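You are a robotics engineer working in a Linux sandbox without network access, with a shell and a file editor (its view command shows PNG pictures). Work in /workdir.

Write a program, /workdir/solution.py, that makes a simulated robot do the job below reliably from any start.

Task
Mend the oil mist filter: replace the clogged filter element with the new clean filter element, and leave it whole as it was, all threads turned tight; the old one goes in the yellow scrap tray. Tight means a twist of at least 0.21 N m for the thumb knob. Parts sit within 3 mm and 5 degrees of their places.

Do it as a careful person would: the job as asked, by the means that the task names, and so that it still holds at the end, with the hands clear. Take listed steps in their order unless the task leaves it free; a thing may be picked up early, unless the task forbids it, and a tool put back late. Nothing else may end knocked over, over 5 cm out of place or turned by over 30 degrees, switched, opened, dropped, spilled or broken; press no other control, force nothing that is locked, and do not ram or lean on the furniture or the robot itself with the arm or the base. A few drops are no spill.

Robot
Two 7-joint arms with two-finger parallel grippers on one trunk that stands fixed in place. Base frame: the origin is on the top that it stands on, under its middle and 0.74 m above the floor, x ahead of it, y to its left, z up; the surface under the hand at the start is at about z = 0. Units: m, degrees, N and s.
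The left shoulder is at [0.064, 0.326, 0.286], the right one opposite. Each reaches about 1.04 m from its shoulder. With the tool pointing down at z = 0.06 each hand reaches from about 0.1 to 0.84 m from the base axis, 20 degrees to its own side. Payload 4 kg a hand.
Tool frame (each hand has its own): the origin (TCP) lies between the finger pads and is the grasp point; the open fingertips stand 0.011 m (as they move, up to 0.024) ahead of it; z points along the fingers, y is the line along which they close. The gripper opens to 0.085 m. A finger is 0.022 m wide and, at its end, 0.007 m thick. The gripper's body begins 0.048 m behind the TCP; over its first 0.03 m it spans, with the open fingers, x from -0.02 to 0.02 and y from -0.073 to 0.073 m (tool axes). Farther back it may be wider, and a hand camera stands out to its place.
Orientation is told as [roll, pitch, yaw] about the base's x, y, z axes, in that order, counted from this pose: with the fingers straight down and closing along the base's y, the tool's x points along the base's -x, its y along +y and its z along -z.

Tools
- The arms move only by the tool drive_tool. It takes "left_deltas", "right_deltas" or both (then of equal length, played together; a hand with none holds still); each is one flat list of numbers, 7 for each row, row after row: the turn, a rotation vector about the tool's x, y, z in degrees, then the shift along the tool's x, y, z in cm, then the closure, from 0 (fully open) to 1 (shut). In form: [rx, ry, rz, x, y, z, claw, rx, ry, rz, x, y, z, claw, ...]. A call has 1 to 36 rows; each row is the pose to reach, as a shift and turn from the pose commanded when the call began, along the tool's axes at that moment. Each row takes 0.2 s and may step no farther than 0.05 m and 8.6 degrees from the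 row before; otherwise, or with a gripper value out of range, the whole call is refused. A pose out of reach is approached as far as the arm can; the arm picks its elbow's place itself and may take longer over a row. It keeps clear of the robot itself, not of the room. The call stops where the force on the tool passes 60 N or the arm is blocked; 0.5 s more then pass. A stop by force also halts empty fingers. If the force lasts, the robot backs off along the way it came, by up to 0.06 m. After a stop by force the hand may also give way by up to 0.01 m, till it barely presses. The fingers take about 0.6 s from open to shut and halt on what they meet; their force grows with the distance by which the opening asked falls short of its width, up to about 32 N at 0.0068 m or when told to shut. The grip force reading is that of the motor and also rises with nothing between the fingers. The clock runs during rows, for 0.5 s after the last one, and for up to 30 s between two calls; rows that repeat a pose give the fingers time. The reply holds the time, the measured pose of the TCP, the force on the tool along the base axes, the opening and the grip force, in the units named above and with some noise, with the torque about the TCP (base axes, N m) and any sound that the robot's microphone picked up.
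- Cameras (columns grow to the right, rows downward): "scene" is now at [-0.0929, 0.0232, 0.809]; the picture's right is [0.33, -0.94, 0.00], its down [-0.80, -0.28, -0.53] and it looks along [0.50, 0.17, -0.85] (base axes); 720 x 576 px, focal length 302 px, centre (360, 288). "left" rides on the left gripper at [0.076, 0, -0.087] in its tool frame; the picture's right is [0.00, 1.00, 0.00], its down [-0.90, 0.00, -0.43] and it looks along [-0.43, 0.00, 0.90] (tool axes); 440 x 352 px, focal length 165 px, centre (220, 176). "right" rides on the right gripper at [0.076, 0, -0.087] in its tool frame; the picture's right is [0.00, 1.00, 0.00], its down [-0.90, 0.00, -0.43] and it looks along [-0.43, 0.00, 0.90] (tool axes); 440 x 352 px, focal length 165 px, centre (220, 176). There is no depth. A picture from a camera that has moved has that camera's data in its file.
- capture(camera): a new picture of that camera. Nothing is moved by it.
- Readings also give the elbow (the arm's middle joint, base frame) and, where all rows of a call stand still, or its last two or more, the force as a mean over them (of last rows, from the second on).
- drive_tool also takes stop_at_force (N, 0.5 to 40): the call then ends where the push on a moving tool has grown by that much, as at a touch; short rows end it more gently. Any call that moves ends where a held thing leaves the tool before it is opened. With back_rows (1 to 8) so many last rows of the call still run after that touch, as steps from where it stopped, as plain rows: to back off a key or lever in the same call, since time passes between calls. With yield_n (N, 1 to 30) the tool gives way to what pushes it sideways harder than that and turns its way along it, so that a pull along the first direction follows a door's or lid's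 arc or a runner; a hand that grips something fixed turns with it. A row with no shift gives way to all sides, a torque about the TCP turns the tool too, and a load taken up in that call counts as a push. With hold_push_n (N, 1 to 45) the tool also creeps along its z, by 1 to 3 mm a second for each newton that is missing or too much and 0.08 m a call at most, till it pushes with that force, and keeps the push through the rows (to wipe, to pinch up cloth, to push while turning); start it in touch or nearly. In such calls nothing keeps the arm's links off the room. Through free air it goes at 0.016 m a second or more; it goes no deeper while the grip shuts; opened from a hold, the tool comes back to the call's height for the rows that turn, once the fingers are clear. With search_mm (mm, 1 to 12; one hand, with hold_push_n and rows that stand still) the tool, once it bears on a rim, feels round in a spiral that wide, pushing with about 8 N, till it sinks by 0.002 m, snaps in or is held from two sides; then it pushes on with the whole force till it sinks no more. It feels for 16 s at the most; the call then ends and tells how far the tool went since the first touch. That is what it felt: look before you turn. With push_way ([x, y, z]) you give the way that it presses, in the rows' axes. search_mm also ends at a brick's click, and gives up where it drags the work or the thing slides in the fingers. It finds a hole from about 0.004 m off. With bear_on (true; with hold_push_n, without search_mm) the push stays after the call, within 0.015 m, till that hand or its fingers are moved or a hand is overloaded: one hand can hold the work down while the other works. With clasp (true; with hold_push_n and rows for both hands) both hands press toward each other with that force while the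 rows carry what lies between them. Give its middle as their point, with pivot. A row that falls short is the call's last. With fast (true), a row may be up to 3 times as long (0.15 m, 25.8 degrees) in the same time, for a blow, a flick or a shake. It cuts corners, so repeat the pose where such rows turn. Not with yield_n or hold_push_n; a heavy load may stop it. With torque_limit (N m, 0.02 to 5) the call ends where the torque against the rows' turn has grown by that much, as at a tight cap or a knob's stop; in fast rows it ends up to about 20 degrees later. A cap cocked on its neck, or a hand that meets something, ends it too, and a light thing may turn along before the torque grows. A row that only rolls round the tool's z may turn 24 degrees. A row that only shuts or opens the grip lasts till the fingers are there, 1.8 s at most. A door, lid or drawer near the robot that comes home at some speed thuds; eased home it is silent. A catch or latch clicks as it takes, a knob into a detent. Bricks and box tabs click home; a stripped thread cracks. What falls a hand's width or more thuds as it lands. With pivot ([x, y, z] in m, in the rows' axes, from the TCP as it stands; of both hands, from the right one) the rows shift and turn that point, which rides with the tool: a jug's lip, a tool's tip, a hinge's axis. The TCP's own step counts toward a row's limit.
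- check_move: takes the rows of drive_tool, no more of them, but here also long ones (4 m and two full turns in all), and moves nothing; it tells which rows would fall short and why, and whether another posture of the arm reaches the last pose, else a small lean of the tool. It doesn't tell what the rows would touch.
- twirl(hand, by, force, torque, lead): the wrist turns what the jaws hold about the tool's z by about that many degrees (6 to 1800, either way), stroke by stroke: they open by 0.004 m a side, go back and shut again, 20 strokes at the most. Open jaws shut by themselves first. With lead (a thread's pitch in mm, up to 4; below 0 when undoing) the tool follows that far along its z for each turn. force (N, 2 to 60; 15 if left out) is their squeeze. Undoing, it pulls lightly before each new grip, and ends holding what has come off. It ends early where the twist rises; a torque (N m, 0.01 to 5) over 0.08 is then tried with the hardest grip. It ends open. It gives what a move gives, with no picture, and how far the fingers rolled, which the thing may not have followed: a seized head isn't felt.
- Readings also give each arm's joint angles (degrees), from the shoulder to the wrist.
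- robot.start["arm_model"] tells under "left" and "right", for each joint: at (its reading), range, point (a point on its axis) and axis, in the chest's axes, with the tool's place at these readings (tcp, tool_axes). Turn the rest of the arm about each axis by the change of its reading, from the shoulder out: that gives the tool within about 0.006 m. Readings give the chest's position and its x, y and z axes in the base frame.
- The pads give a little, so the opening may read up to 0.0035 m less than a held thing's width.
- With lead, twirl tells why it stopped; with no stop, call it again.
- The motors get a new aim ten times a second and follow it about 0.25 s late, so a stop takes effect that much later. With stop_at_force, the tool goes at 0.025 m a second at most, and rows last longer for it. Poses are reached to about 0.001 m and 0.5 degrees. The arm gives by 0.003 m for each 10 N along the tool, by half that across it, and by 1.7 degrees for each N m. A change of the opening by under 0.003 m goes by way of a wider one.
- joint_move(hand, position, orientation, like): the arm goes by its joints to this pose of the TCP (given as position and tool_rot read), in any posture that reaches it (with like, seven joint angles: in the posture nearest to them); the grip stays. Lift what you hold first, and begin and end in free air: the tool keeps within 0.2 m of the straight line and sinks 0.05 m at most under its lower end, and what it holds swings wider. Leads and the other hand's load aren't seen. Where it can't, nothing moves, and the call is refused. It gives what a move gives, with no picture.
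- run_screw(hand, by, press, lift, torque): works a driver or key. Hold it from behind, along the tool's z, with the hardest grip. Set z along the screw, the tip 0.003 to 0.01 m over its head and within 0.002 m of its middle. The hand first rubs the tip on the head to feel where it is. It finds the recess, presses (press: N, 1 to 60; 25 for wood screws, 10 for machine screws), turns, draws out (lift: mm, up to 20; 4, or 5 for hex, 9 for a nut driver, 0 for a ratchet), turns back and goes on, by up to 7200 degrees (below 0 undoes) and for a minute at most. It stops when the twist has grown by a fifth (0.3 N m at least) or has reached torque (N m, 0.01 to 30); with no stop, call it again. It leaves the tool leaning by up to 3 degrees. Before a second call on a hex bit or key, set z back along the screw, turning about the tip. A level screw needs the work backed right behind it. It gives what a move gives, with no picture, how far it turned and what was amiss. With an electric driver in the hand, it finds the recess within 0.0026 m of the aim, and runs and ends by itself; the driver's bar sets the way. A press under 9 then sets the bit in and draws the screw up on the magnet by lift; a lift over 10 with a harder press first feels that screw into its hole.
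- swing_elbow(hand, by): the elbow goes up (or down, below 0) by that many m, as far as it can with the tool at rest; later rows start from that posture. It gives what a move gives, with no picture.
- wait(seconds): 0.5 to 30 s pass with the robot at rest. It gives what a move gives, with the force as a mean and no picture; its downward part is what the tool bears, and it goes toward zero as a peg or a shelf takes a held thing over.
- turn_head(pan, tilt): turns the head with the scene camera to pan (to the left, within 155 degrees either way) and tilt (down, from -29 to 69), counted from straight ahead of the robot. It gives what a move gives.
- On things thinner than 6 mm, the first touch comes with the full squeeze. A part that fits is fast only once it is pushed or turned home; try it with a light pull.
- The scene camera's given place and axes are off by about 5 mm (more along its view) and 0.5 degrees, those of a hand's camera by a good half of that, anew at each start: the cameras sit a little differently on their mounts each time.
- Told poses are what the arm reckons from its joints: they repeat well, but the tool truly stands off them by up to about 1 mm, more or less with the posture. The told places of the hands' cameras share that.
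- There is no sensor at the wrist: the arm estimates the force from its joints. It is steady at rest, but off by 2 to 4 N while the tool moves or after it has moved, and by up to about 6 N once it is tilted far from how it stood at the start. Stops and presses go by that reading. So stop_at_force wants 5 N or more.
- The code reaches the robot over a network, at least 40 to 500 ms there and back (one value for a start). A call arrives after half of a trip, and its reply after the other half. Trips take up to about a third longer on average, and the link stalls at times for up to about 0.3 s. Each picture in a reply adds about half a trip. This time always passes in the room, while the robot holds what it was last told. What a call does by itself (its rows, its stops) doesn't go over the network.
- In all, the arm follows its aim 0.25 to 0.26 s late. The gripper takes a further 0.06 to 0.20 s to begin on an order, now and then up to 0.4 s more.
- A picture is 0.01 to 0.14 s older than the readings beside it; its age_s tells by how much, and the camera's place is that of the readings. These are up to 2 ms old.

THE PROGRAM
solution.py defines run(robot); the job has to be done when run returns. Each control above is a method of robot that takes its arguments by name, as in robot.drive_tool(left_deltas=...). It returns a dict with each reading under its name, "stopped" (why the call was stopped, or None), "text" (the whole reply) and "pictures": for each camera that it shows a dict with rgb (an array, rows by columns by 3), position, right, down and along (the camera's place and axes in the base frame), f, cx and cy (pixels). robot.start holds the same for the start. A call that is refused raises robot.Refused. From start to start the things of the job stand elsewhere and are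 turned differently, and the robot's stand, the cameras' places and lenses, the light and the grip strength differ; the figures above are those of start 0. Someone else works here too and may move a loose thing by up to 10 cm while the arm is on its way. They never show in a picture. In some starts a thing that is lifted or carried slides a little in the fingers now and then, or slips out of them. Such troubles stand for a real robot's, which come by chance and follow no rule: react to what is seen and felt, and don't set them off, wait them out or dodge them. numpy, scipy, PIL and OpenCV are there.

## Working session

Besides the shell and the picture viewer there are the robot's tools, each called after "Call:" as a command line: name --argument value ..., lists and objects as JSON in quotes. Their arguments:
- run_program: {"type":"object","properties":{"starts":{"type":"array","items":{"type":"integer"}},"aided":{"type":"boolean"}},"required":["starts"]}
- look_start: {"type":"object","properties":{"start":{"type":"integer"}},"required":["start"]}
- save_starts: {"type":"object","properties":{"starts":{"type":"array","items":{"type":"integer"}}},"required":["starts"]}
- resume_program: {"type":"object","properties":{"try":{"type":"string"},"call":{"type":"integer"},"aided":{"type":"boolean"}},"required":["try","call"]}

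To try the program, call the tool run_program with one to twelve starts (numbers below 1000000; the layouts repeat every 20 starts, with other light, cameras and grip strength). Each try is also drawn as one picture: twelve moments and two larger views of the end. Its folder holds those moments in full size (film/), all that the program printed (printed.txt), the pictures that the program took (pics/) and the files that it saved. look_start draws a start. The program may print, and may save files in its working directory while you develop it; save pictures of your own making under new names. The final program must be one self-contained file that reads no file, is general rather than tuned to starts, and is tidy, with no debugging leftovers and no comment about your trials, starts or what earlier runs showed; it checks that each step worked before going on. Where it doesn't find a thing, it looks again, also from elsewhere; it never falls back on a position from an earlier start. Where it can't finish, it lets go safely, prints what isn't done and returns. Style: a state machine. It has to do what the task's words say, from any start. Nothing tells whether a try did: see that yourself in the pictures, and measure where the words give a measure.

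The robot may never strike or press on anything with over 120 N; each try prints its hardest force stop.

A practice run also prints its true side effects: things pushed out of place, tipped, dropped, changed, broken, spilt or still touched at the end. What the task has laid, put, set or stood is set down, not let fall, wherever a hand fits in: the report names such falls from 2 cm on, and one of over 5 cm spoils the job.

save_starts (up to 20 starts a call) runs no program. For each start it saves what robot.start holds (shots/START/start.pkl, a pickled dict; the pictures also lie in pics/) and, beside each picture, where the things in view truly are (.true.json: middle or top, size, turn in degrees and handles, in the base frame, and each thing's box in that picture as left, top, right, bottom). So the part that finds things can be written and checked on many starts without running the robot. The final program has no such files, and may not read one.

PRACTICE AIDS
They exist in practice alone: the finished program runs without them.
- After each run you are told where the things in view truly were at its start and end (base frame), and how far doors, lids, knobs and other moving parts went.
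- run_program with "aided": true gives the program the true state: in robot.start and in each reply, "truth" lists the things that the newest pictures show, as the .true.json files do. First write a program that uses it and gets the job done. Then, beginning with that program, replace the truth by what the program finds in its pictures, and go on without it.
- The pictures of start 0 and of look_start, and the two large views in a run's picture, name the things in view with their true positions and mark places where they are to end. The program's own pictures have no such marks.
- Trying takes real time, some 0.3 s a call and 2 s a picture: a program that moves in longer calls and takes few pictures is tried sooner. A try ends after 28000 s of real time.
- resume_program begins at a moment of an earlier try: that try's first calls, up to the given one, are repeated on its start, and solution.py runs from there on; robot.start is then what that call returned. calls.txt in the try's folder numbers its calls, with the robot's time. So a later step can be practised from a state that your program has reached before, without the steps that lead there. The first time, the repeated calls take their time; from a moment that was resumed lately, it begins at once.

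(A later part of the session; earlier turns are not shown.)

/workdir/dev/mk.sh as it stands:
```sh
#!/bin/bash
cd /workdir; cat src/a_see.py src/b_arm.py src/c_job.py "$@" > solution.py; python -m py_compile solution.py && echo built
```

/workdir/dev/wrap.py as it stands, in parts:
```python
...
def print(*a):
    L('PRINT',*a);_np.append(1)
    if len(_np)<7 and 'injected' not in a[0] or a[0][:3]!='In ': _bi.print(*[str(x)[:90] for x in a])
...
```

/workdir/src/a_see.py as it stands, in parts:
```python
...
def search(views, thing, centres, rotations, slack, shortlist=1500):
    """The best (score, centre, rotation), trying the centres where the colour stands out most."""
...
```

```bash
cd /workdir && for r in 025_start113 028_start161; do echo "--- $r"; awk '/== TIGHTEN/{p=1} p{print} /== NEXT_STEP/{if(p)exit}' runs/$r/log.txt | sed 's/\["right joints allow[^]]*\]"\]//; s/"right joints allow[^]]*\]"//' | cut -c1-250; grep -B5 "== TIGHTEN" runs/$r/log.txt | grep capture; done
```

```text
--- 025_start113
== TIGHTEN thumb knob ROD [0.3704 0.192  0.1806] [-0.0009 -0.0015  1.    ] stand [0.3701 0.1911 0.    ] hold [ 0.0001 -0.      0.0151] rt 715
363    R drive ([0.0, 0.0, 125.0, 0.0, 0.0, 0.15, 1.0], 11) -> t 648 [0.3706, 0.1922, 0.1669] [0.1, -0.3, 114.3] F [-1.6, 5.7, 0.5] Tz 0.32 w 0.0299 j3 18  
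364    R drive ([0.0, 0.0, 0.0, -0.0, -0.0, -0.5, 1.0], 2) -> t 649 [0.3707, 0.1923, 0.1669] [0.3, -0.3, 114.3] F [-0.8, 7.9, -5.4] Tz 0.37 w 0.0299 j3 18  
365    R drive ([0.0, 0.0, 0.0, 0.0, 0.0, 0.5, 1.0], 2) -> t 650 [0.3707, 0.1923, 0.1669] [0.4, -0.3, 114.3] F [-2.6, 5.6, 3.0] Tz 0.31 w 0.0299 j3 18  
366    R drive ([0.0, 0.0, 0.0, 0.0, 0.0, 0.0, 0.49], 1) -> t 651 [0.3707, 0.1923, 0.1669] [0.3, -0.4, 114.1] F [-0.7, 2.0, 1.0] Tz 0.28 w 0.0436 j3 18  
367    R drive ([0.3, 0.4, -0.15, 0.08, 0.1, -0.1, 0.49], 1) -> t 652 [0.3699, 0.1882, 0.1663] [-0.3, 0.3, 114.6] F [-0.2, 1.8, -1.7] Tz 0.02 w 0.0436 j3 19  
368    R drive ([-0.3, -0.3, 0.35, -0.26, -0.14, -0.16, 0.49], 1) -> t 653 [0.3701, 0.1925, 0.1687] [0.0, 0.2, 114.1] F [-1.6, 1.8, 0.3] Tz 0.08 w 0.0436 j3 19  
369    R drive ([-0.0, -0.0, -250.0, 0.0, 0.0, 0.0, 0.49], 13) -> t 658 [0.3691, 0.1931, 0.1687] [0.0, -0.1, 4.1] F [-0.7, 0.8, -1.1] Tz 0.06 w 0.0436 j3 -60  
370    R drive ([0.0, 0.0, 0.0, 0.0, 0.0, 0.0, 1.0], 1) -> t 660 [0.369, 0.1912, 0.1691] [-0.2, -0.1, 4.1] F [-1.2, -0.1, 0.4] Tz 0.12 w 0.032 j3 -60  
371    R drive ([0.0, 0.0, 250.0, 0.0, 0.0, 0.07, 1.0], 21) torque_limit=0.3 -> t 665 [0.3712, 0.1903, 0.1683] [0.0, 0.3, 113.5] F [2.6, -2.7, -0.8] Tz 0.2 w 0.032 j3 -8  
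372    R drive ([0.0, 0.0, 0.0, 0.0, 0.0, 0.0, 0.49], 1) -> t 667 [0.3713, 0.1903, 0.1682] [0.0, 0.3, 113.4] F [-1.3, 0.6, -0.1] Tz 0.12 w 0.0436 j3 -8  
373    R drive ([-0.0, -0.0, -250.0, 0.0, 0.0, 0.0, 0.49], 13) -> t 672 [0.3693, 0.1926, 0.1679] [-0.2, -0.2, 4.3] F [-0.8, 0.7, -1.9] Tz 0.1 w 0.0436 j3 -61  
374    R drive ([0.0, 0.0, 0.0, 0.0, 0.0, 0.0, 1.0], 1) -> t 672 [0.3695, 0.1914, 0.1678] [-0.4, -0.2, 4.2] F [-1.6, -1.5, 0.1] Tz 0.1 w 0.0299 j3 -61  
375    R drive ([0.0, 0.0, 250.0, 0.0, 0.0, 0.07, 1.0], 21) torque_limit=0.3 -> t 678 [0.3711, 0.1902, 0.1671] [-0.1, 0.1, 113.8] F [2.4, -1.7, 0.8] Tz 0.09 w 0.0299 j3 -9  
376    R drive ([0.0, 0.0, 0.0, 0.0, 0.0, 0.0, 0.49], 1) -> t 679 [0.3711, 0.1902, 0.1673] [-0.1, 0.1, 113.5] F [-0.7, 3.1, 0.1] Tz 0.17 w 0.0436 j3 -9  
377    R drive ([-0.0, -0.0, -250.0, 0.0, 0.0, 0.0, 0.49], 13) -> t 684 [0.3695, 0.1927, 0.1671] [-0.2, 0.1, 4.4] F [0.3, 0.7, -0.6] Tz 0.05 w 0.0436 j3 -64  
378    R drive ([0.0, 0.0, 0.0, 0.0, 0.0, 0.0, 1.0], 1) -> t 685 [0.3696, 0.1915, 0.1671] [-0.4, 0.1, 4.3] F [-2.5, -2.8, 0.8] Tz -0.03 w 0.0317 j3 -64  
379    R drive ([0.0, 0.0, 250.0, 0.0, 0.0, 0.07, 1.0], 21) torque_limit=0.3 -> t 689 [0.3709, 0.1924, 0.167] [-0.1, -0.1, -107.3] F [0.6, 1.7, -1.4] Tz 0.29 w 0.0317 j3 -43 stopped in row 10 (right hand): the torque grew by the amount asked; the com
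380    R drive ([0.0, 0.0, 0.0, 0.0, 0.0, 0.0, 0.49], 1) -> t 690 [0.3708, 0.1925, 0.1671] [-0.1, -0.1, -107.2] F [-1.5, 1.8, -0.5] Tz 0.22 w 0.0432 j3 -43  
381    R drive ([-0.0, -0.0, -125.0, 0.0, 0.0, 0.0, 0.49], 7) -> t 692 [0.371, 0.1923, 0.1671] [0.1, 0.1, 18.0] F [-2.1, 1.3, 1.3] Tz 0.14 w 0.0432 j3 -71  
382    R swing by=0.3 -> t 695 [0.3708, 0.1927, 0.1674] [0.1, 0.1, 17.8] F [-1.6, 1.0, -1.1] Tz 0.04 w 0.0432 j3 -24  ['right hand out of reach, approached as far as the arm can: row 1']
383    R twirl by=720 force=20 torque=0.45 lead=1.0 -> t 745 [0.3704, 0.1914, 0.1645] [-0.2, -0.3, -162.3] F [-1.3, 0.0, -1.1] Tz 0.28 w 0.0472 j3 4  ['fingers rolled: 720.0', 'strokes: 5']
384    R twirl by=720 force=20 torque=0.45 lead=1.0 -> t 805 [0.3707, 0.1911, 0.1626] [-0.3, -0.9, -162.3] F [0.5, 1.8, -1.1] Tz 0.1 w 0.0472 j3 -2  ['fingers rolled: 720.0', 'strokes: 6']
385    R twirl by=720 force=20 torque=0.45 lead=1.0 -> t 821 [0.3705, 0.1913, 0.1618] [-0.3, -0.9, -155.7] F [-2.1, 1.0, -1.0] Tz -0.03 w 0.0472 j3 -4 the twist at the wrist rose to the torque asked for ['fingers rolled: 51.0', 'strokes: 2']
== CHECK_SEAT thumb knob ROD [0.3701 0.1911 0.1501] [0. 0. 1.] stand [0.3701 0.1911 0.    ] hold None rt 998
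386    R drive ([0.0, 0.0, 0.0, -0.04, -0.01, -2.82, 0.42], 1) -> t 822 [0.3708, 0.1911, 0.19] [-0.6, -0.6, -155.7] F [-0.7, 1.4, -0.7] Tz 0.03 w 0.0497 j3 -4  
387    R drive ([-0.76, 0.4, -34.95, -0.06, -0.03, 0.0, 0.0], 5) -> t 824 [0.3699, 0.1915, 0.1899] [-0.1, -0.2, -120.9] F [1.0, -0.1, -0.4] Tz 0.19 w 0.0853 j3 -11  
388   capture right true [0.371, 0.191, 0.146] [0.137, 0.156] tilt 0 yaw -180.0 stand [0.371, 0.191] -100.0
389    R drive ([-0.1, 0.2, -0.15, -0.02, 0.03, -1.01, 0.79], 2) -> t 825 [0.37, 0.1911, 0.2001] [-0.1, -0.2, -120.9] F [-0.3, 1.3, -2.7] Tz 0.11 w 0.0176 j3 -11  
390    R drive ([-0.1, 0.2, -0.15, 0.02, 0.01, 2.51, 0.79], 13) stop_at_force=5.0 -> t 828 [0.3704, 0.191, 0.1806] [0.2, -0.1, -120.6] F [-2.1, 0.1, 0.3] Tz 0.25 w 0.0176 j3 -11 stopped in row 13 (right hand): the force on the tool changed by as much
391    R drive ([0.2, 0.1, 0.15, -0.01, -0.03, -1.94, 0.79], 2) -> t 829 [0.3698, 0.1908, 0.1999] [0.2, 0.0, -120.6] F [-2.8, 0.4, -0.7] Tz 0.07 w 0.0176 j3 -11  
== NEXT_STEP thumb knob ROD [0.3701 0.1911 0.1465] [0. 0. 1.] stand [0.3701 0.1911 0.    ] hold None rt 1004
360   capture right true [0.371, 0.192, 0.18] [0.171, 0.19] tilt 0 yaw -138.0 stand [0.371, 0.191] -100.0
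--- 028_start161
== TIGHTEN thumb knob ROD [0.246  0.1383 0.1795] [-0.0036 -0.0042  1.    ] stand [0.2465 0.1379 0.    ] hold [-0.0007  0.      0.0152] rt 973
342    R drive ([0.0, 0.0, 125.0, 0.0, 0.0, 0.15, 1.0], 11) -> t 724 [0.247, 0.1364, 0.1673] [0.0, 0.0, 123.1] F [-0.1, -4.7, 5.1] Tz 0.15 w 0.0299 j3 30  
343    R drive ([0.0, 0.0, 0.0, -0.0, -0.0, -0.5, 1.0], 2) -> t 725 [0.247, 0.1364, 0.1674] [0.1, 0.0, 123.1] F [1.0, -1.9, -5.4] Tz 0.13 w 0.0299 j3 30  
344    R drive ([0.0, 0.0, 0.0, 0.0, 0.0, 0.5, 1.0], 2) -> t 726 [0.2471, 0.1364, 0.1673] [0.1, 0.0, 123.1] F [0.0, -4.5, 3.9] Tz 0.07 w 0.0299 j3 30  
345    R drive ([0.0, 0.0, 0.0, 0.0, 0.0, 0.0, 0.49], 1) -> t 728 [0.2471, 0.1364, 0.1673] [0.1, 0.0, 122.9] F [2.2, 0.8, 0.3] Tz 0.06 w 0.0435 j3 30  
346    R drive ([0.1, 0.0, -0.37, -0.16, -0.03, -0.06, 0.49], 1) -> t 729 [0.2463, 0.1399, 0.1663] [0.1, 0.0, 123.5] F [1.8, 0.9, -0.1] Tz 0.07 w 0.0435 j3 30  
347    R drive ([0.1, -0.0, 0.23, 0.17, 0.09, -0.16, 0.49], 1) -> t 730 [0.2462, 0.1375, 0.1682] [-0.3, 0.2, 123.5] F [0.6, 2.5, -0.8] Tz 0.19 w 0.0435 j3 30  
348    R drive ([-0.0, -0.0, -250.0, 0.0, 0.0, 0.0, 0.49], 13) -> t 735 [0.2473, 0.1375, 0.1683] [0.4, -0.2, 13.8] F [1.7, -0.1, -0.6] Tz 0.26 w 0.0435 j3 -74  
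349    R drive ([0.0, 0.0, 0.0, 0.0, 0.0, 0.0, 1.0], 1) -> t 736 [0.2473, 0.1375, 0.1686] [0.2, -0.2, 13.6] F [2.3, -1.3, 0.2] Tz 0.2 w 0.0316 j3 -74  
350    R drive ([0.0, 0.0, 250.0, 0.0, 0.0, 0.07, 1.0], 21) torque_limit=0.3 -> t 741 [0.2457, 0.1383, 0.1677] [-0.1, -0.2, 123.1] F [-0.8, 1.2, -0.2] Tz 0.11 w 0.0316 j3 -14  
351    R drive ([0.0, 0.0, 0.0, 0.0, 0.0, 0.0, 0.49], 1) -> t 743 [0.2466, 0.1375, 0.1678] [-0.2, -0.1, 123.3] F [1.3, -0.9, 0.1] Tz 0.02 w 0.0435 j3 -14  
352    R drive ([-0.0, -0.0, -250.0, 0.0, 0.0, 0.0, 0.49], 13) -> t 747 [0.2468, 0.1377, 0.1679] [0.3, -0.1, 13.4] F [2.6, 1.6, 0.9] Tz 0.15 w 0.0435 j3 -85  
353    R drive ([0.0, 0.0, 0.0, 0.0, 0.0, 0.0, 1.0], 1) -> t 749 [0.2468, 0.1376, 0.1676] [0.0, -0.1, 13.4] F [3.2, 0.0, 1.3] Tz 0.09 w 0.0307 j3 -85  
354    R drive ([0.0, 0.0, 250.0, 0.0, 0.0, 0.07, 1.0], 21) torque_limit=0.3 -> t 754 [0.2458, 0.138, 0.1666] [0.0, 0.0, 123.3] F [-1.9, -1.6, 1.1] Tz 0.21 w 0.0307 j3 -31  
355    R drive ([0.0, 0.0, 0.0, 0.0, 0.0, 0.0, 0.49], 1) -> t 755 [0.2471, 0.1385, 0.1665] [0.0, 0.0, 123.1] F [2.1, 0.1, -0.4] Tz 0.29 w 0.0432 j3 -31  
356    R drive ([-0.0, -0.0, -250.0, 0.0, 0.0, 0.0, 0.49], 13) -> t 760 [0.2475, 0.1382, 0.1668] [0.3, -0.2, 13.5] F [4.1, 1.2, 0.1] Tz 0.13 w 0.0435 j3 -86  
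357    R drive ([0.0, 0.0, 0.0, 0.0, 0.0, 0.0, 1.0], 1) -> t 762 [0.2469, 0.1376, 0.1669] [0.1, -0.2, 13.3] F [3.1, -0.7, 1.5] Tz 0.17 w 0.0316 j3 -86  
358    R drive ([0.0, 0.0, 250.0, 0.0, 0.0, 0.07, 1.0], 21) torque_limit=0.3 -> t 767 [0.2458, 0.1381, 0.166] [0.0, -0.2, 123.3] F [0.2, -2.1, 1.5] Tz 0.11 w 0.0316 j3 -34  
359    R drive ([0.0, 0.0, 0.0, 0.0, 0.0, 0.0, 0.49], 1) -> t 769 [0.2465, 0.1379, 0.1661] [-0.3, 0.0, 123.5] F [2.3, -0.2, 0.3] Tz 0.0 w 0.0432 j3 -34  
360    R drive ([-0.0, -0.0, -250.0, 0.0, 0.0, 0.0, 0.49], 13) -> t 773 [0.2468, 0.1373, 0.1665] [0.5, -0.2, 13.4] F [2.3, 0.2, -0.5] Tz 0.01 w 0.0432 j3 -87  
361    R drive ([0.0, 0.0, 0.0, 0.0, 0.0, 0.0, 1.0], 1) -> t 775 [0.247, 0.1375, 0.1667] [0.4, -0.3, 13.2] F [2.1, 0.8, -0.3] Tz -0.04 w 0.0313 j3 -87  
362    R drive ([0.0, 0.0, 250.0, 0.0, 0.0, 0.07, 1.0], 21) torque_limit=0.3 -> t 777 [0.2468, 0.1369, 0.1665] [0.4, -0.2, -29.9] F [2.4, -1.2, 0.5] Tz 0.1 w 0.0313 j3 -81 stopped in row 5 (right hand): the torque grew by the amount asked; the comman
363    R drive ([0.0, 0.0, 0.0, 0.0, 0.0, 0.0, 0.49], 1) -> t 778 [0.2468, 0.1369, 0.1666] [0.4, -0.2, -29.8] F [2.4, -0.8, -0.3] Tz 0.04 w 0.0432 j3 -81  
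364    R drive ([-0.0, -0.0, -125.0, 0.0, 0.0, 0.0, 0.49], 7) -> t 782 [0.247, 0.1369, 0.1668] [-0.2, 0.0, 95.1] F [1.4, 1.5, 0.3] Tz 0.0 w 0.0432 j3 -99  
365    R swing by=0.3 -> t 784 [0.2469, 0.1371, 0.1668] [-0.3, 0.0, 94.9] F [0.9, 1.1, -0.2] Tz 0.03 w 0.0432 j3 -56  ['right hand out of reach, approached as far as the arm can: row 1']
366    R twirl by=720 force=20 torque=0.45 lead=1.0 -> t 835 [0.2462, 0.1375, 0.1648] [0.3, 0.2, -85.2] F [1.6, 0.3, 0.1] Tz 0.02 w 0.0447 j3 -20  ['fingers rolled: 720.0', 'strokes: 5']
367    R twirl by=720 force=20 torque=0.45 lead=1.0 -> t 882 [0.2461, 0.1375, 0.1619] [0.0, 0.2, 120.3] F [1.4, -0.9, -0.9] Tz 0.08 w 0.0444 j3 19 the twist at the wrist rose to the torque asked for ['fingers rolled: 555.0', 'strokes: 5']
== CHECK_SEAT thumb knob ROD [0.2465 0.1379 0.1494] [0. 0. 1.] stand [0.2465 0.1379 0.    ] hold None rt 1322
368    R drive ([0.0, 0.0, 0.0, 0.01, -0.0, -2.81, 0.42], 1) -> t 883 [0.2463, 0.1373, 0.1897] [0.0, 0.2, 120.3] F [0.9, 0.5, -0.1] Tz 0.03 w 0.0496 j3 20  
369    R drive ([0.09, -0.1, -80.82, -0.03, -0.03, -0.02, 0.0], 12) -> t 887 [0.2459, 0.1379, 0.1902] [0.2, -0.1, -158.8] F [1.8, 0.1, -0.1] Tz 0.17 w 0.0853 j3 -1  
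370    R drive ([0.15, 0.18, -47.07, 0.05, 0.02, 0.02, 0.0], 7) -> t 889 [0.247, 0.1378, 0.1902] [0.0, 0.3, -111.7] F [2.4, 0.7, -0.5] Tz 0.14 w 0.0853 j3 -13  
371   capture right true [0.246, 0.137, 0.146] [0.137, 0.156] tilt 0 yaw 142.0 stand [0.246, 0.137] -144.0
372    R drive ([-0.0, -0.3, 0.03, -0.0, -0.05, -0.98, 0.79], 1) -> t 891 [0.2461, 0.1383, 0.1999] [0.3, -0.2, -111.9] F [1.5, 0.3, -0.1] Tz 0.04 w 0.018 j3 -13  
373    R drive ([0.3, 0.2, -0.17, -0.01, 0.04, 2.49, 0.79], 13) stop_at_force=5.0 -> t 895 [0.2461, 0.1377, 0.18] [0.0, 0.1, -111.9] F [1.8, -1.7, 1.5] Tz 0.24 w 0.018 j3 -13 stopped in row 13 (right hand): the force on the tool changed by as much as
374    R drive ([0.0, -0.1, -0.17, 0.04, 0.03, -2.0, 0.79], 3) -> t 896 [0.2467, 0.1384, 0.2002] [-0.4, 0.2, -111.4] F [1.7, 1.2, -0.9] Tz 0.02 w 0.018 j3 -14  
== NEXT_STEP thumb knob ROD [0.2465 0.1379 0.1465] [0. 0. 1.] stand [0.2465 0.1379 0.    ] hold None rt 1334
339   capture right true [0.246, 0.137, 0.179] [0.17, 0.189] tilt 0 yaw 178.0 stand [0.246, 0.137] -144.0
```

```bash
cd /workdir && python - <<'E'
import glob,re,numpy as np
out=[]
for f in sorted(glob.glob('runs/02[5-9]_*/log.txt')):
    L=open(f).read().split('\n')
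    i=[k for k,l in enumerate(L) if l.startswith('== TIGHTEN')]
    if not i: continue
    i=i[-1]
    def rel(l):
        m=re.search(r'yaw (\S+) stand \[.*\] (\S+)',l);return float(m[1])-float(m[2])
    try:
        b=rel(next(l for l in L[i::-1] if 'capture' in l));a=rel(next(l for l in L[i:] if 'capture' in l))
    except Exception as e: continue
    out.append((f[5:-8],int((b+180)%360-180),int((a+180)%360-180),int((b-a)%360),sum('twirl' in l for l in L)))
for o in out: print(*o,end=' | ')
E
```

```text
025_start112 -57 -96 39 1 | 025_start113 -38 -80 42 3 | 025_start114 -1 -41 40 1 | 025_start115 -34 -71 37 1 | 025_start116 -53 -90 37 1 | 025_start117 -40 -80 40 1 | 025_start118 -32 -68 36 1 | 025_start119 -46 -83 37 1 | 025_start121 -53 -93 40 1 | 025_start122 -41 -87 46 1 | 025_start94 8 -38 46 1 | 025_start95 -50 -91 41 1 | 026_start120 -37 -79 42 1 | 026_start123 -45 -83 38 1 | 026_start124 -55 -91 36 1 | 026_start125 -44 -84 40 1 | 026_start126 -42 -81 39 2 | 026_start127 -50 -90 40 1 | 026_start128 -41 -80 39 1 | 026_start129 -38 -79 41 1 | 026_start130 68 26 42 1 | 026_start131 -51 -89 38 1 | 026_start132 -52 -91 39 1 | 026_start133 -43 -81 38 1 | 028_start134 4 -32 36 1 | 028_start141 -55 -101 46 1 | 028_start161 -38 -74 36 2 | 028_start181 -35 -74 39 1 | 028_start201 -37 -75 38 1 | 029_start121 -53 -108 55 1 | 029_start134 5 -33 38 1 | 029_start139 -48 -84 36 1 | 029_start141 -53 -93 40 1 | 029_start142 -41 -80 39 1 | 029_start95 -34 -70 36 1 | 
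```

```bash
cd /workdir && dev/mk.sh && cp solution.py old/sol036.py && cp -r src old/src036 && tail -5 solution.py && md5sum solution.py
```

```text
built
        self.release(arm.position + arm.rotation @ self.hold[0])


def run(robot):
    Job(robot).run()
7e1abeb58045b99133e7055f8889ba14  solution.py
```

Call:
run_program --starts '[300,301,302,303,304,305,306,307,308,309,310,311]'

```text
start 300: the program ran to its end; ended at 727 s after 355 calls; force stops 0; side effects: none; picture: runs/036_start300/film.png
truly, at the start (base frame, m): filter stand middle [0.258, 0.086, 0.073], turned -46.0 degrees; clean filter element middle [0.408, 0.378, 0.028], turned -168.0 degrees; filter housing middle [0.258, 0.086, 0.078], turned -46.0 degrees; charcoal disc middle [0.258, 0.086, 0.124], turned -46.0 degrees; vent hood middle [0.258, 0.086, 0.131], turned -46.0 degrees; thumb knob middle [0.258, 0.086, 0.146], turned -46.0 degrees; scrap tray top [0.361, -0.146, 0.004], turned -103.0 degrees; yellow scrap tray middle [0.361, -0.146, 0.015], turned -103.0 degrees; filter leaflet middle [0.594, 0.138, 0.133], turned -96.0 degrees
truly, at the end (base frame, m): filter stand middle [0.258, 0.086, 0.073], turned -46.0 degrees; clean filter element middle [0.259, 0.086, 0.074], turned 160.0 degrees; filter housing middle [0.258, 0.086, 0.078], turned -53.0 degrees; vent hood middle [0.258, 0.086, 0.131], turned -46.0 degrees; thumb knob middle [0.258, 0.086, 0.146], turned -123.0 degrees; clogged filter element middle [0.359, -0.148, 0.032], turned -79.0 degrees; scrap tray top [0.361, -0.146, 0.004], turned -103.0 degrees; yellow scrap tray middle [0.361, -0.146, 0.015], turned -103.0 degrees; spares board middle [0.309, 0.406, 0.008], turned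 -56.0 degrees
The filter is whole and tight, with the clean element; the old one is in the tray.

start 301: the program ran to its end; ended at 864 s after 373 calls; force stops 0; side effects: none; picture: runs/036_start301/film.png
truly, at the start (base frame, m): filter stand middle [0.246, 0.137, 0.073], turned -144.0 degrees; clean filter element middle [0.376, 0.346, 0.02], turned -107.0 degrees; filter housing middle [0.246, 0.137, 0.078], turned -144.0 degrees; charcoal disc middle [0.246, 0.137, 0.124], turned -144.0 degrees; vent hood middle [0.246, 0.137, 0.131], turned -144.0 degrees; thumb knob middle [0.246, 0.137, 0.146], turned -144.0 degrees; scrap tray top [0.322, -0.096, 0.004], turned -117.0 degrees; yellow scrap tray middle [0.322, -0.096, 0.015], turned -117.0 degrees; filter leaflet middle [0.569, 0.182, 0.133], turned -92.0 degrees; spares board middle [0.277, 0.402, 0.008], turned -102.0 degrees
truly, at the end (base frame, m): filter stand middle [0.246, 0.137, 0.073], turned -144.0 degrees; clean filter element middle [0.247, 0.137, 0.074], turned -8.0 degrees; filter housing middle [0.246, 0.137, 0.078], turned -146.0 degrees; vent hood middle [0.247, 0.137, 0.131], turned -145.0 degrees; thumb knob middle [0.246, 0.137, 0.146], turned 141.0 degrees; clogged filter element middle [0.318, -0.099, 0.032], turned -170.0 degrees; scrap tray top [0.322, -0.096, 0.004], turned -117.0 degrees; yellow scrap tray middle [0.322, -0.096, 0.015], turned -117.0 degrees; spares board middle [0.277, 0.402, 0.008], turned -102.0 degrees
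The filter is whole and tight, with the clean element; the old one is in the tray.

start 302: the program ran to its end; ended at 762 s after 371 calls; force stops 0; side effects: none; picture: runs/036_start302/film.png
truly, at the start (base frame, m): filter stand middle [0.194, 0.116, 0.073], turned -62.0 degrees; clean filter element middle [0.299, 0.448, 0.043], turned -43.0 degrees; filter housing middle [0.194, 0.116, 0.078], turned -62.0 degrees; vent hood middle [0.194, 0.116, 0.131], turned -62.0 degrees; thumb knob middle [0.194, 0.116, 0.146], turned -62.0 degrees; scrap tray top [0.342, -0.137, 0.004], turned -101.0 degrees; filter leaflet middle [0.582, 0.078, 0.133], turned -90.0 degrees; yellow scrap tray middle [0.342, -0.137, 0.015], turned -101.0 degrees; spares board middle [0.339, 0.399, 0.008], turned -102.0 degrees
truly, at the end (base frame, m): filter stand middle [0.194, 0.116, 0.073], turned -62.0 degrees; clean filter element middle [0.195, 0.116, 0.074], turned -85.0 degrees; filter housing middle [0.195, 0.116, 0.078], turned -62.0 degrees; vent hood middle [0.193, 0.115, 0.131], turned -62.0 degrees; thumb knob middle [0.194, 0.116, 0.146], turned -144.0 degrees; clogged filter element middle [0.338, -0.135, 0.032], turned -100.0 degrees; scrap tray top [0.342, -0.137, 0.004], turned -101.0 degrees; yellow scrap tray middle [0.342, -0.137, 0.015], turned -101.0 degrees; spares board middle [0.339, 0.399, 0.008], turned -102.0 degrees; filter leaflet middle [0.582, 0.078, 0.133], turned -90.0 degrees
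In set_down: a part left the fingers
In set_down: a part left the fingers
The filter is whole and tight, with the clean element; the old one is in the tray.

start 303: the program ran to its end; ended at 719 s after 343 calls; force stops 0; side effects: none; picture: runs/036_start303/film.png
truly, at the start (base frame, m): filter stand middle [0.239, 0.078, 0.073], turned -30.0 degrees; clean filter element middle [0.256, 0.322, 0.028], turned 55.0 degrees; filter housing middle [0.239, 0.078, 0.078], turned -30.0 degrees; vent hood middle [0.239, 0.078, 0.131], turned -30.0 degrees; thumb knob middle [0.239, 0.078, 0.146], turned -30.0 degrees; scrap tray top [0.205, -0.149, 0.004], turned -99.0 degrees; filter leaflet middle [0.503, 0.195, 0.133], turned -83.0 degrees; yellow scrap tray middle [0.205, -0.149, 0.015], turned -99.0 degrees; spares board middle [0.231, 0.453, 0.008], turned -74.0 degrees
truly, at the end (base frame, m): filter stand middle [0.239, 0.078, 0.073], turned -30.0 degrees; filter housing middle [0.239, 0.078, 0.078], turned -30.0 degrees; charcoal disc middle [0.239, 0.079, 0.124], turned -30.0 degrees; vent hood middle [0.239, 0.079, 0.131], turned -30.0 degrees; thumb knob middle [0.239, 0.078, 0.146], turned -103.0 degrees; clogged filter element middle [0.205, -0.13, 0.032], turned -42.0 degrees; scrap tray top [0.205, -0.149, 0.004], turned -99.0 degrees; spares board middle [0.231, 0.453, 0.008], turned -74.0 degrees; yellow scrap tray middle [0.205, -0.149, 0.015], turned -99.0 degrees
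The filter is whole and tight, with the clean element; the old one is in the tray.

start 304: the program ran to its end; ended at 758 s after 360 calls; force stops 0; side effects: none; picture: runs/036_start304/film.png
truly, at the start (base frame, m): filter stand middle [0.306, 0.116, 0.073], turned -87.0 degrees; clean filter element middle [0.214, 0.401, 0.028], turned -70.0 degrees; filter housing middle [0.306, 0.116, 0.078], turned -87.0 degrees; vent hood middle [0.306, 0.116, 0.131], turned -87.0 degrees; thumb knob middle [0.306, 0.116, 0.146], turned -87.0 degrees; scrap tray top [0.361, -0.086, 0.004], turned -114.0 degrees; yellow scrap tray middle [0.361, -0.086, 0.015], turned -114.0 degrees; filter leaflet middle [0.599, 0.212, 0.133], turned -93.0 degrees
truly, at the end (base frame, m): filter stand middle [0.306, 0.116, 0.073], turned -87.0 degrees; clean filter element middle [0.307, 0.116, 0.074], turned -103.0 degrees; filter housing middle [0.306, 0.115, 0.078], turned -85.0 degrees; charcoal disc middle [0.306, 0.116, 0.124], turned -86.0 degrees; vent hood middle [0.306, 0.116, 0.131], turned -86.0 degrees; thumb knob middle [0.306, 0.116, 0.146], turned -178.0 degrees; clogged filter element middle [0.361, -0.086, 0.032], turned -110.0 degrees; scrap tray top [0.361, -0.086, 0.004], turned -114.0 degrees; spares board middle [0.302, 0.478, 0.008], turned -94.0 degrees; yellow scrap tray middle [0.361, -0.086, 0.015], turned -114.0 degrees
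The filter is whole and tight, with the clean element; the old one is in the tray.

start 305: the program ran to its end; ended at 677 s after 340 calls; force stops 0; side effects: none; picture: runs/036_start305/film.png
truly, at the start (base frame, m): filter stand middle [0.219, 0.067, 0.073], turned -64.0 degrees; clean filter element middle [0.325, 0.221, 0.028], turned -88.0 degrees; filter housing middle [0.219, 0.067, 0.078], turned -64.0 degrees; vent hood middle [0.219, 0.067, 0.131], turned -64.0 degrees; thumb knob middle [0.219, 0.067, 0.146], turned -64.0 degrees; scrap tray top [0.294, -0.164, 0.004], turned -104.0 degrees; filter leaflet middle [0.536, 0.126, 0.133], turned -86.0 degrees; yellow scrap tray middle [0.294, -0.164, 0.015], turned -104.0 degrees; spares board middle [0.305, 0.364, 0.008], turned -70.0 degrees
truly, at the end (base frame, m): filter stand middle [0.219, 0.067, 0.073], turned -64.0 degrees; clean filter element middle [0.22, 0.068, 0.074], turned -85.0 degrees; filter housing middle [0.22, 0.067, 0.078], turned -65.0 degrees; charcoal disc middle [0.22, 0.068, 0.124], turned -44.0 degrees; vent hood middle [0.219, 0.067, 0.131], turned -64.0 degrees; thumb knob middle [0.219, 0.067, 0.146], turned -149.0 degrees; clogged filter element middle [0.292, -0.163, 0.032], turned -98.0 degrees; scrap tray top [0.294, -0.164, 0.004], turned -104.0 degrees; yellow scrap tray middle [0.294, -0.164, 0.015], turned -104.0 degrees; spares board middle [0.305, 0.364, 0.008], turned -70.0 degrees; filter leaflet middle [0.536, 0.126, 0.133], turned -86.0 degrees
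The filter is whole and tight, with the clean element; the old one is in the tray.

start 306: the program ran to its end; ended at 776 s after 372 calls; force stops 0; side effects: none; picture: runs/036_start306/film.png
truly, at the start (base frame, m): filter stand middle [0.343, 0.25, 0.073], turned -95.0 degrees; clean filter element middle [0.332, 0.448, 0.028], turned 12.0 degrees; filter housing middle [0.343, 0.25, 0.078], turned -95.0 degrees; charcoal disc middle [0.343, 0.25, 0.124], turned -95.0 degrees; vent hood middle [0.343, 0.25, 0.131], turned -95.0 degrees; thumb knob middle [0.343, 0.25, 0.146], turned -95.0 degrees; scrap tray top [0.372, -0.064, 0.004], turned -121.0 degrees; spares board middle [0.308, 0.56, 0.008], turned -83.0 degrees; yellow scrap tray middle [0.372, -0.064, 0.015], turned -121.0 degrees; filter leaflet middle [0.586, 0.304, 0.133], turned -93.0 degrees
truly, at the end (base frame, m): filter stand middle [0.343, 0.25, 0.073], turned -95.0 degrees; clean filter element middle [0.343, 0.251, 0.074], turned -36.0 degrees; filter housing middle [0.342, 0.25, 0.078], turned -95.0 degrees; charcoal disc middle [0.343, 0.251, 0.124], turned -101.0 degrees; vent hood middle [0.343, 0.251, 0.131], turned -132.0 degrees; thumb knob middle [0.343, 0.25, 0.146], turned -173.0 degrees; clogged filter element middle [0.374, -0.064, 0.032], turned -119.0 degrees; scrap tray top [0.372, -0.064, 0.004], turned -121.0 degrees; spares board middle [0.308, 0.56, 0.008], turned -83.0 degrees; yellow scrap tray middle [0.372, -0.064, 0.015], turned -121.0 degrees
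In lift: a part left the fingers
The filter is whole and tight, with the clean element; the old one is in the tray.

start 307: the program ran to its end; ended at 719 s after 359 calls; force stops 0; side effects: none; picture: runs/036_start307/film.png
truly, at the start (base frame, m): filter stand middle [0.238, 0.161, 0.073], turned -82.0 degrees; clean filter element middle [0.271, 0.387, 0.043], turned 150.0 degrees; filter housing middle [0.238, 0.161, 0.078], turned -82.0 degrees; vent hood middle [0.238, 0.161, 0.131], turned -82.0 degrees; thumb knob middle [0.238, 0.161, 0.146], turned -82.0 degrees; scrap tray top [0.289, -0.177, 0.004], turned -52.0 degrees; filter leaflet middle [0.543, 0.117, 0.133], turned -84.0 degrees; spares board middle [0.301, 0.357, 0.008], turned -79.0 degrees; yellow scrap tray middle [0.289, -0.177, 0.015], turned -52.0 degrees
truly, at the end (base frame, m): filter stand middle [0.238, 0.161, 0.073], turned -82.0 degrees; clean filter element middle [0.238, 0.162, 0.074], turned 126.0 degrees; filter housing middle [0.239, 0.161, 0.078], turned -82.0 degrees; charcoal disc middle [0.239, 0.161, 0.124], turned -82.0 degrees; vent hood middle [0.238, 0.161, 0.131], turned -81.0 degrees; thumb knob middle [0.238, 0.161, 0.146], turned -175.0 degrees; clogged filter element middle [0.294, -0.176, 0.032], turned -119.0 degrees; scrap tray top [0.289, -0.177, 0.004], turned -52.0 degrees; yellow scrap tray middle [0.289, -0.177, 0.015], turned -52.0 degrees; spares board middle [0.301, 0.357, 0.008], turned -79.0 degrees; filter leaflet middle [0.543, 0.117, 0.133], turned -84.0 degrees
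The filter is whole and tight, with the clean element; the old one is in the tray.

start 308: the program ran to its end; ended at 728 s after 361 calls; force stops 0; side effects: none; picture: runs/036_start308/film.png
truly, at the start (base frame, m): filter stand middle [0.236, 0.19, 0.073], turned -136.0 degrees; clean filter element middle [0.349, 0.458, 0.028], turned 95.0 degrees; filter housing middle [0.236, 0.19, 0.078], turned -136.0 degrees; vent hood middle [0.236, 0.19, 0.131], turned -136.0 degrees; thumb knob middle [0.236, 0.19, 0.146], turned -136.0 degrees; scrap tray top [0.322, -0.154, 0.004], turned -72.0 degrees; filter leaflet middle [0.603, 0.133, 0.133], turned -85.0 degrees; spares board middle [0.296, 0.383, 0.008], turned -64.0 degrees; yellow scrap tray middle [0.322, -0.154, 0.015], turned -72.0 degrees
truly, at the end (base frame, m): filter stand middle [0.236, 0.19, 0.073], turned -136.0 degrees; clean filter element middle [0.236, 0.191, 0.074], turned 49.0 degrees; filter housing middle [0.236, 0.191, 0.078], turned -138.0 degrees; vent hood middle [0.236, 0.191, 0.131], turned -136.0 degrees; thumb knob middle [0.236, 0.19, 0.146], turned 49.0 degrees; clogged filter element middle [0.318, -0.155, 0.032], turned -173.0 degrees; scrap tray top [0.322, -0.154, 0.004], turned -72.0 degrees; yellow scrap tray middle [0.322, -0.154, 0.015], turned -72.0 degrees; spares board middle [0.296, 0.383, 0.008], turned -64.0 degrees
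The filter is whole and tight, with the clean element; the old one is in the tray.

start 309: the program ran to its end; ended at 764 s after 388 calls; force stops 0; side effects: none; picture: runs/036_start309/film.png
truly, at the start (base frame, m): filter stand middle [0.206, 0.034, 0.073], turned -69.0 degrees; clean filter element middle [0.15, 0.24, 0.028], turned -142.0 degrees; filter housing middle [0.206, 0.034, 0.078], turned -69.0 degrees; charcoal disc middle [0.206, 0.034, 0.124], turned -69.0 degrees; vent hood middle [0.206, 0.034, 0.131], turned -69.0 degrees; thumb knob middle [0.206, 0.034, 0.146], turned -69.0 degrees; scrap tray top [0.213, -0.165, 0.004], turned -90.0 degrees; filter leaflet middle [0.521, 0.077, 0.133], turned -90.0 degrees; spares board middle [0.274, 0.393, 0.008], turned -117.0 degrees; yellow scrap tray middle [0.213, -0.165, 0.015], turned -90.0 degrees
truly, at the end (base frame, m): filter stand middle [0.207, 0.034, 0.073], turned -69.0 degrees; clean filter element middle [0.207, 0.034, 0.074], turned -37.0 degrees; filter housing middle [0.207, 0.033, 0.078], turned -69.0 degrees; charcoal disc middle [0.207, 0.034, 0.124], turned -172.0 degrees; vent hood middle [0.207, 0.034, 0.131], turned -71.0 degrees; thumb knob middle [0.207, 0.034, 0.146], turned -147.0 degrees; clogged filter element middle [0.227, -0.143, 0.032], turned -88.0 degrees; scrap tray top [0.213, -0.165, 0.004], turned -90.0 degrees; yellow scrap tray middle [0.213, -0.165, 0.015], turned -90.0 degrees; spares board middle [0.274, 0.393, 0.008], turned -117.0 degrees; filter leaflet middle [0.521, 0.077, 0.133], turned -90.0 degrees
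In lift: a part left the fingers
In set_down: a part left the fingers
In grasp: the charcoal disc is not in the fingers
The filter is whole and tight, with the clean element; the old one is in the tray.

start 310: the program ran to its end; ended at 824 s after 385 calls; force stops 0; side effects: none; picture: runs/036_start310/film.png
truly, at the start (base frame, m): filter stand middle [0.227, 0.23, 0.073], turned -47.0 degrees; clean filter element middle [0.355, 0.472, 0.043], turned -118.0 degrees; filter housing middle [0.227, 0.23, 0.078], turned -47.0 degrees; charcoal disc middle [0.227, 0.23, 0.124], turned -47.0 degrees; vent hood middle [0.227, 0.23, 0.131], turned -47.0 degrees; thumb knob middle [0.227, 0.23, 0.146], turned -47.0 degrees; scrap tray top [0.309, -0.14, 0.004], turned -100.0 degrees; filter leaflet middle [0.602, 0.152, 0.133], turned -98.0 degrees; yellow scrap tray middle [0.309, -0.14, 0.015], turned -100.0 degrees; spares board middle [0.325, 0.45, 0.008], turned -77.0 degrees
truly, at the end (base frame, m): filter stand middle [0.227, 0.231, 0.073], turned -47.0 degrees; clean filter element middle [0.228, 0.231, 0.074], turned 180.0 degrees; filter housing middle [0.228, 0.231, 0.078], turned -48.0 degrees; vent hood middle [0.227, 0.231, 0.131], turned -49.0 degrees; thumb knob middle [0.227, 0.231, 0.146], turned -28.0 degrees; clogged filter element middle [0.301, -0.143, 0.032], turned -82.0 degrees; scrap tray top [0.309, -0.14, 0.004], turned -100.0 degrees; yellow scrap tray middle [0.309, -0.14, 0.015], turned -100.0 degrees; spares board middle [0.325, 0.45, 0.008], turned -77.0 degrees
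The filter is whole and tight, with the clean element; the old one is in the tray.

start 311: the program ran to its end; ended at 726 s after 362 calls; force stops 0; side effects: none; picture: runs/036_start311/film.png
truly, at the start (base frame, m): filter stand middle [0.274, 0.145, 0.073], turned -39.0 degrees; clean filter element middle [0.42, 0.417, 0.028], turned -80.0 degrees; filter housing middle [0.274, 0.145, 0.078], turned -39.0 degrees; vent hood middle [0.274, 0.145, 0.131], turned -39.0 degrees; thumb knob middle [0.274, 0.145, 0.146], turned -39.0 degrees; scrap tray top [0.339, -0.158, 0.004], turned -71.0 degrees; yellow scrap tray middle [0.339, -0.158, 0.015], turned -71.0 degrees; filter leaflet middle [0.592, 0.146, 0.133], turned -98.0 degrees; spares board middle [0.302, 0.413, 0.008], turned -108.0 degrees
truly, at the end (base frame, m): filter stand middle [0.274, 0.145, 0.073], turned -39.0 degrees; clean filter element middle [0.274, 0.146, 0.074], turned -125.0 degrees; filter housing middle [0.274, 0.145, 0.078], turned -38.0 degrees; vent hood middle [0.274, 0.146, 0.131], turned -39.0 degrees; thumb knob middle [0.274, 0.145, 0.146], turned -112.0 degrees; clogged filter element middle [0.34, -0.16, 0.032], turned -73.0 degrees; scrap tray top [0.339, -0.158, 0.004], turned -71.0 degrees; yellow scrap tray middle [0.339, -0.158, 0.015], turned -71.0 degrees; spares board middle [0.302, 0.413, 0.008], turned -108.0 degrees
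The filter is whole and tight, with the clean element; the old one is in the tray.
```

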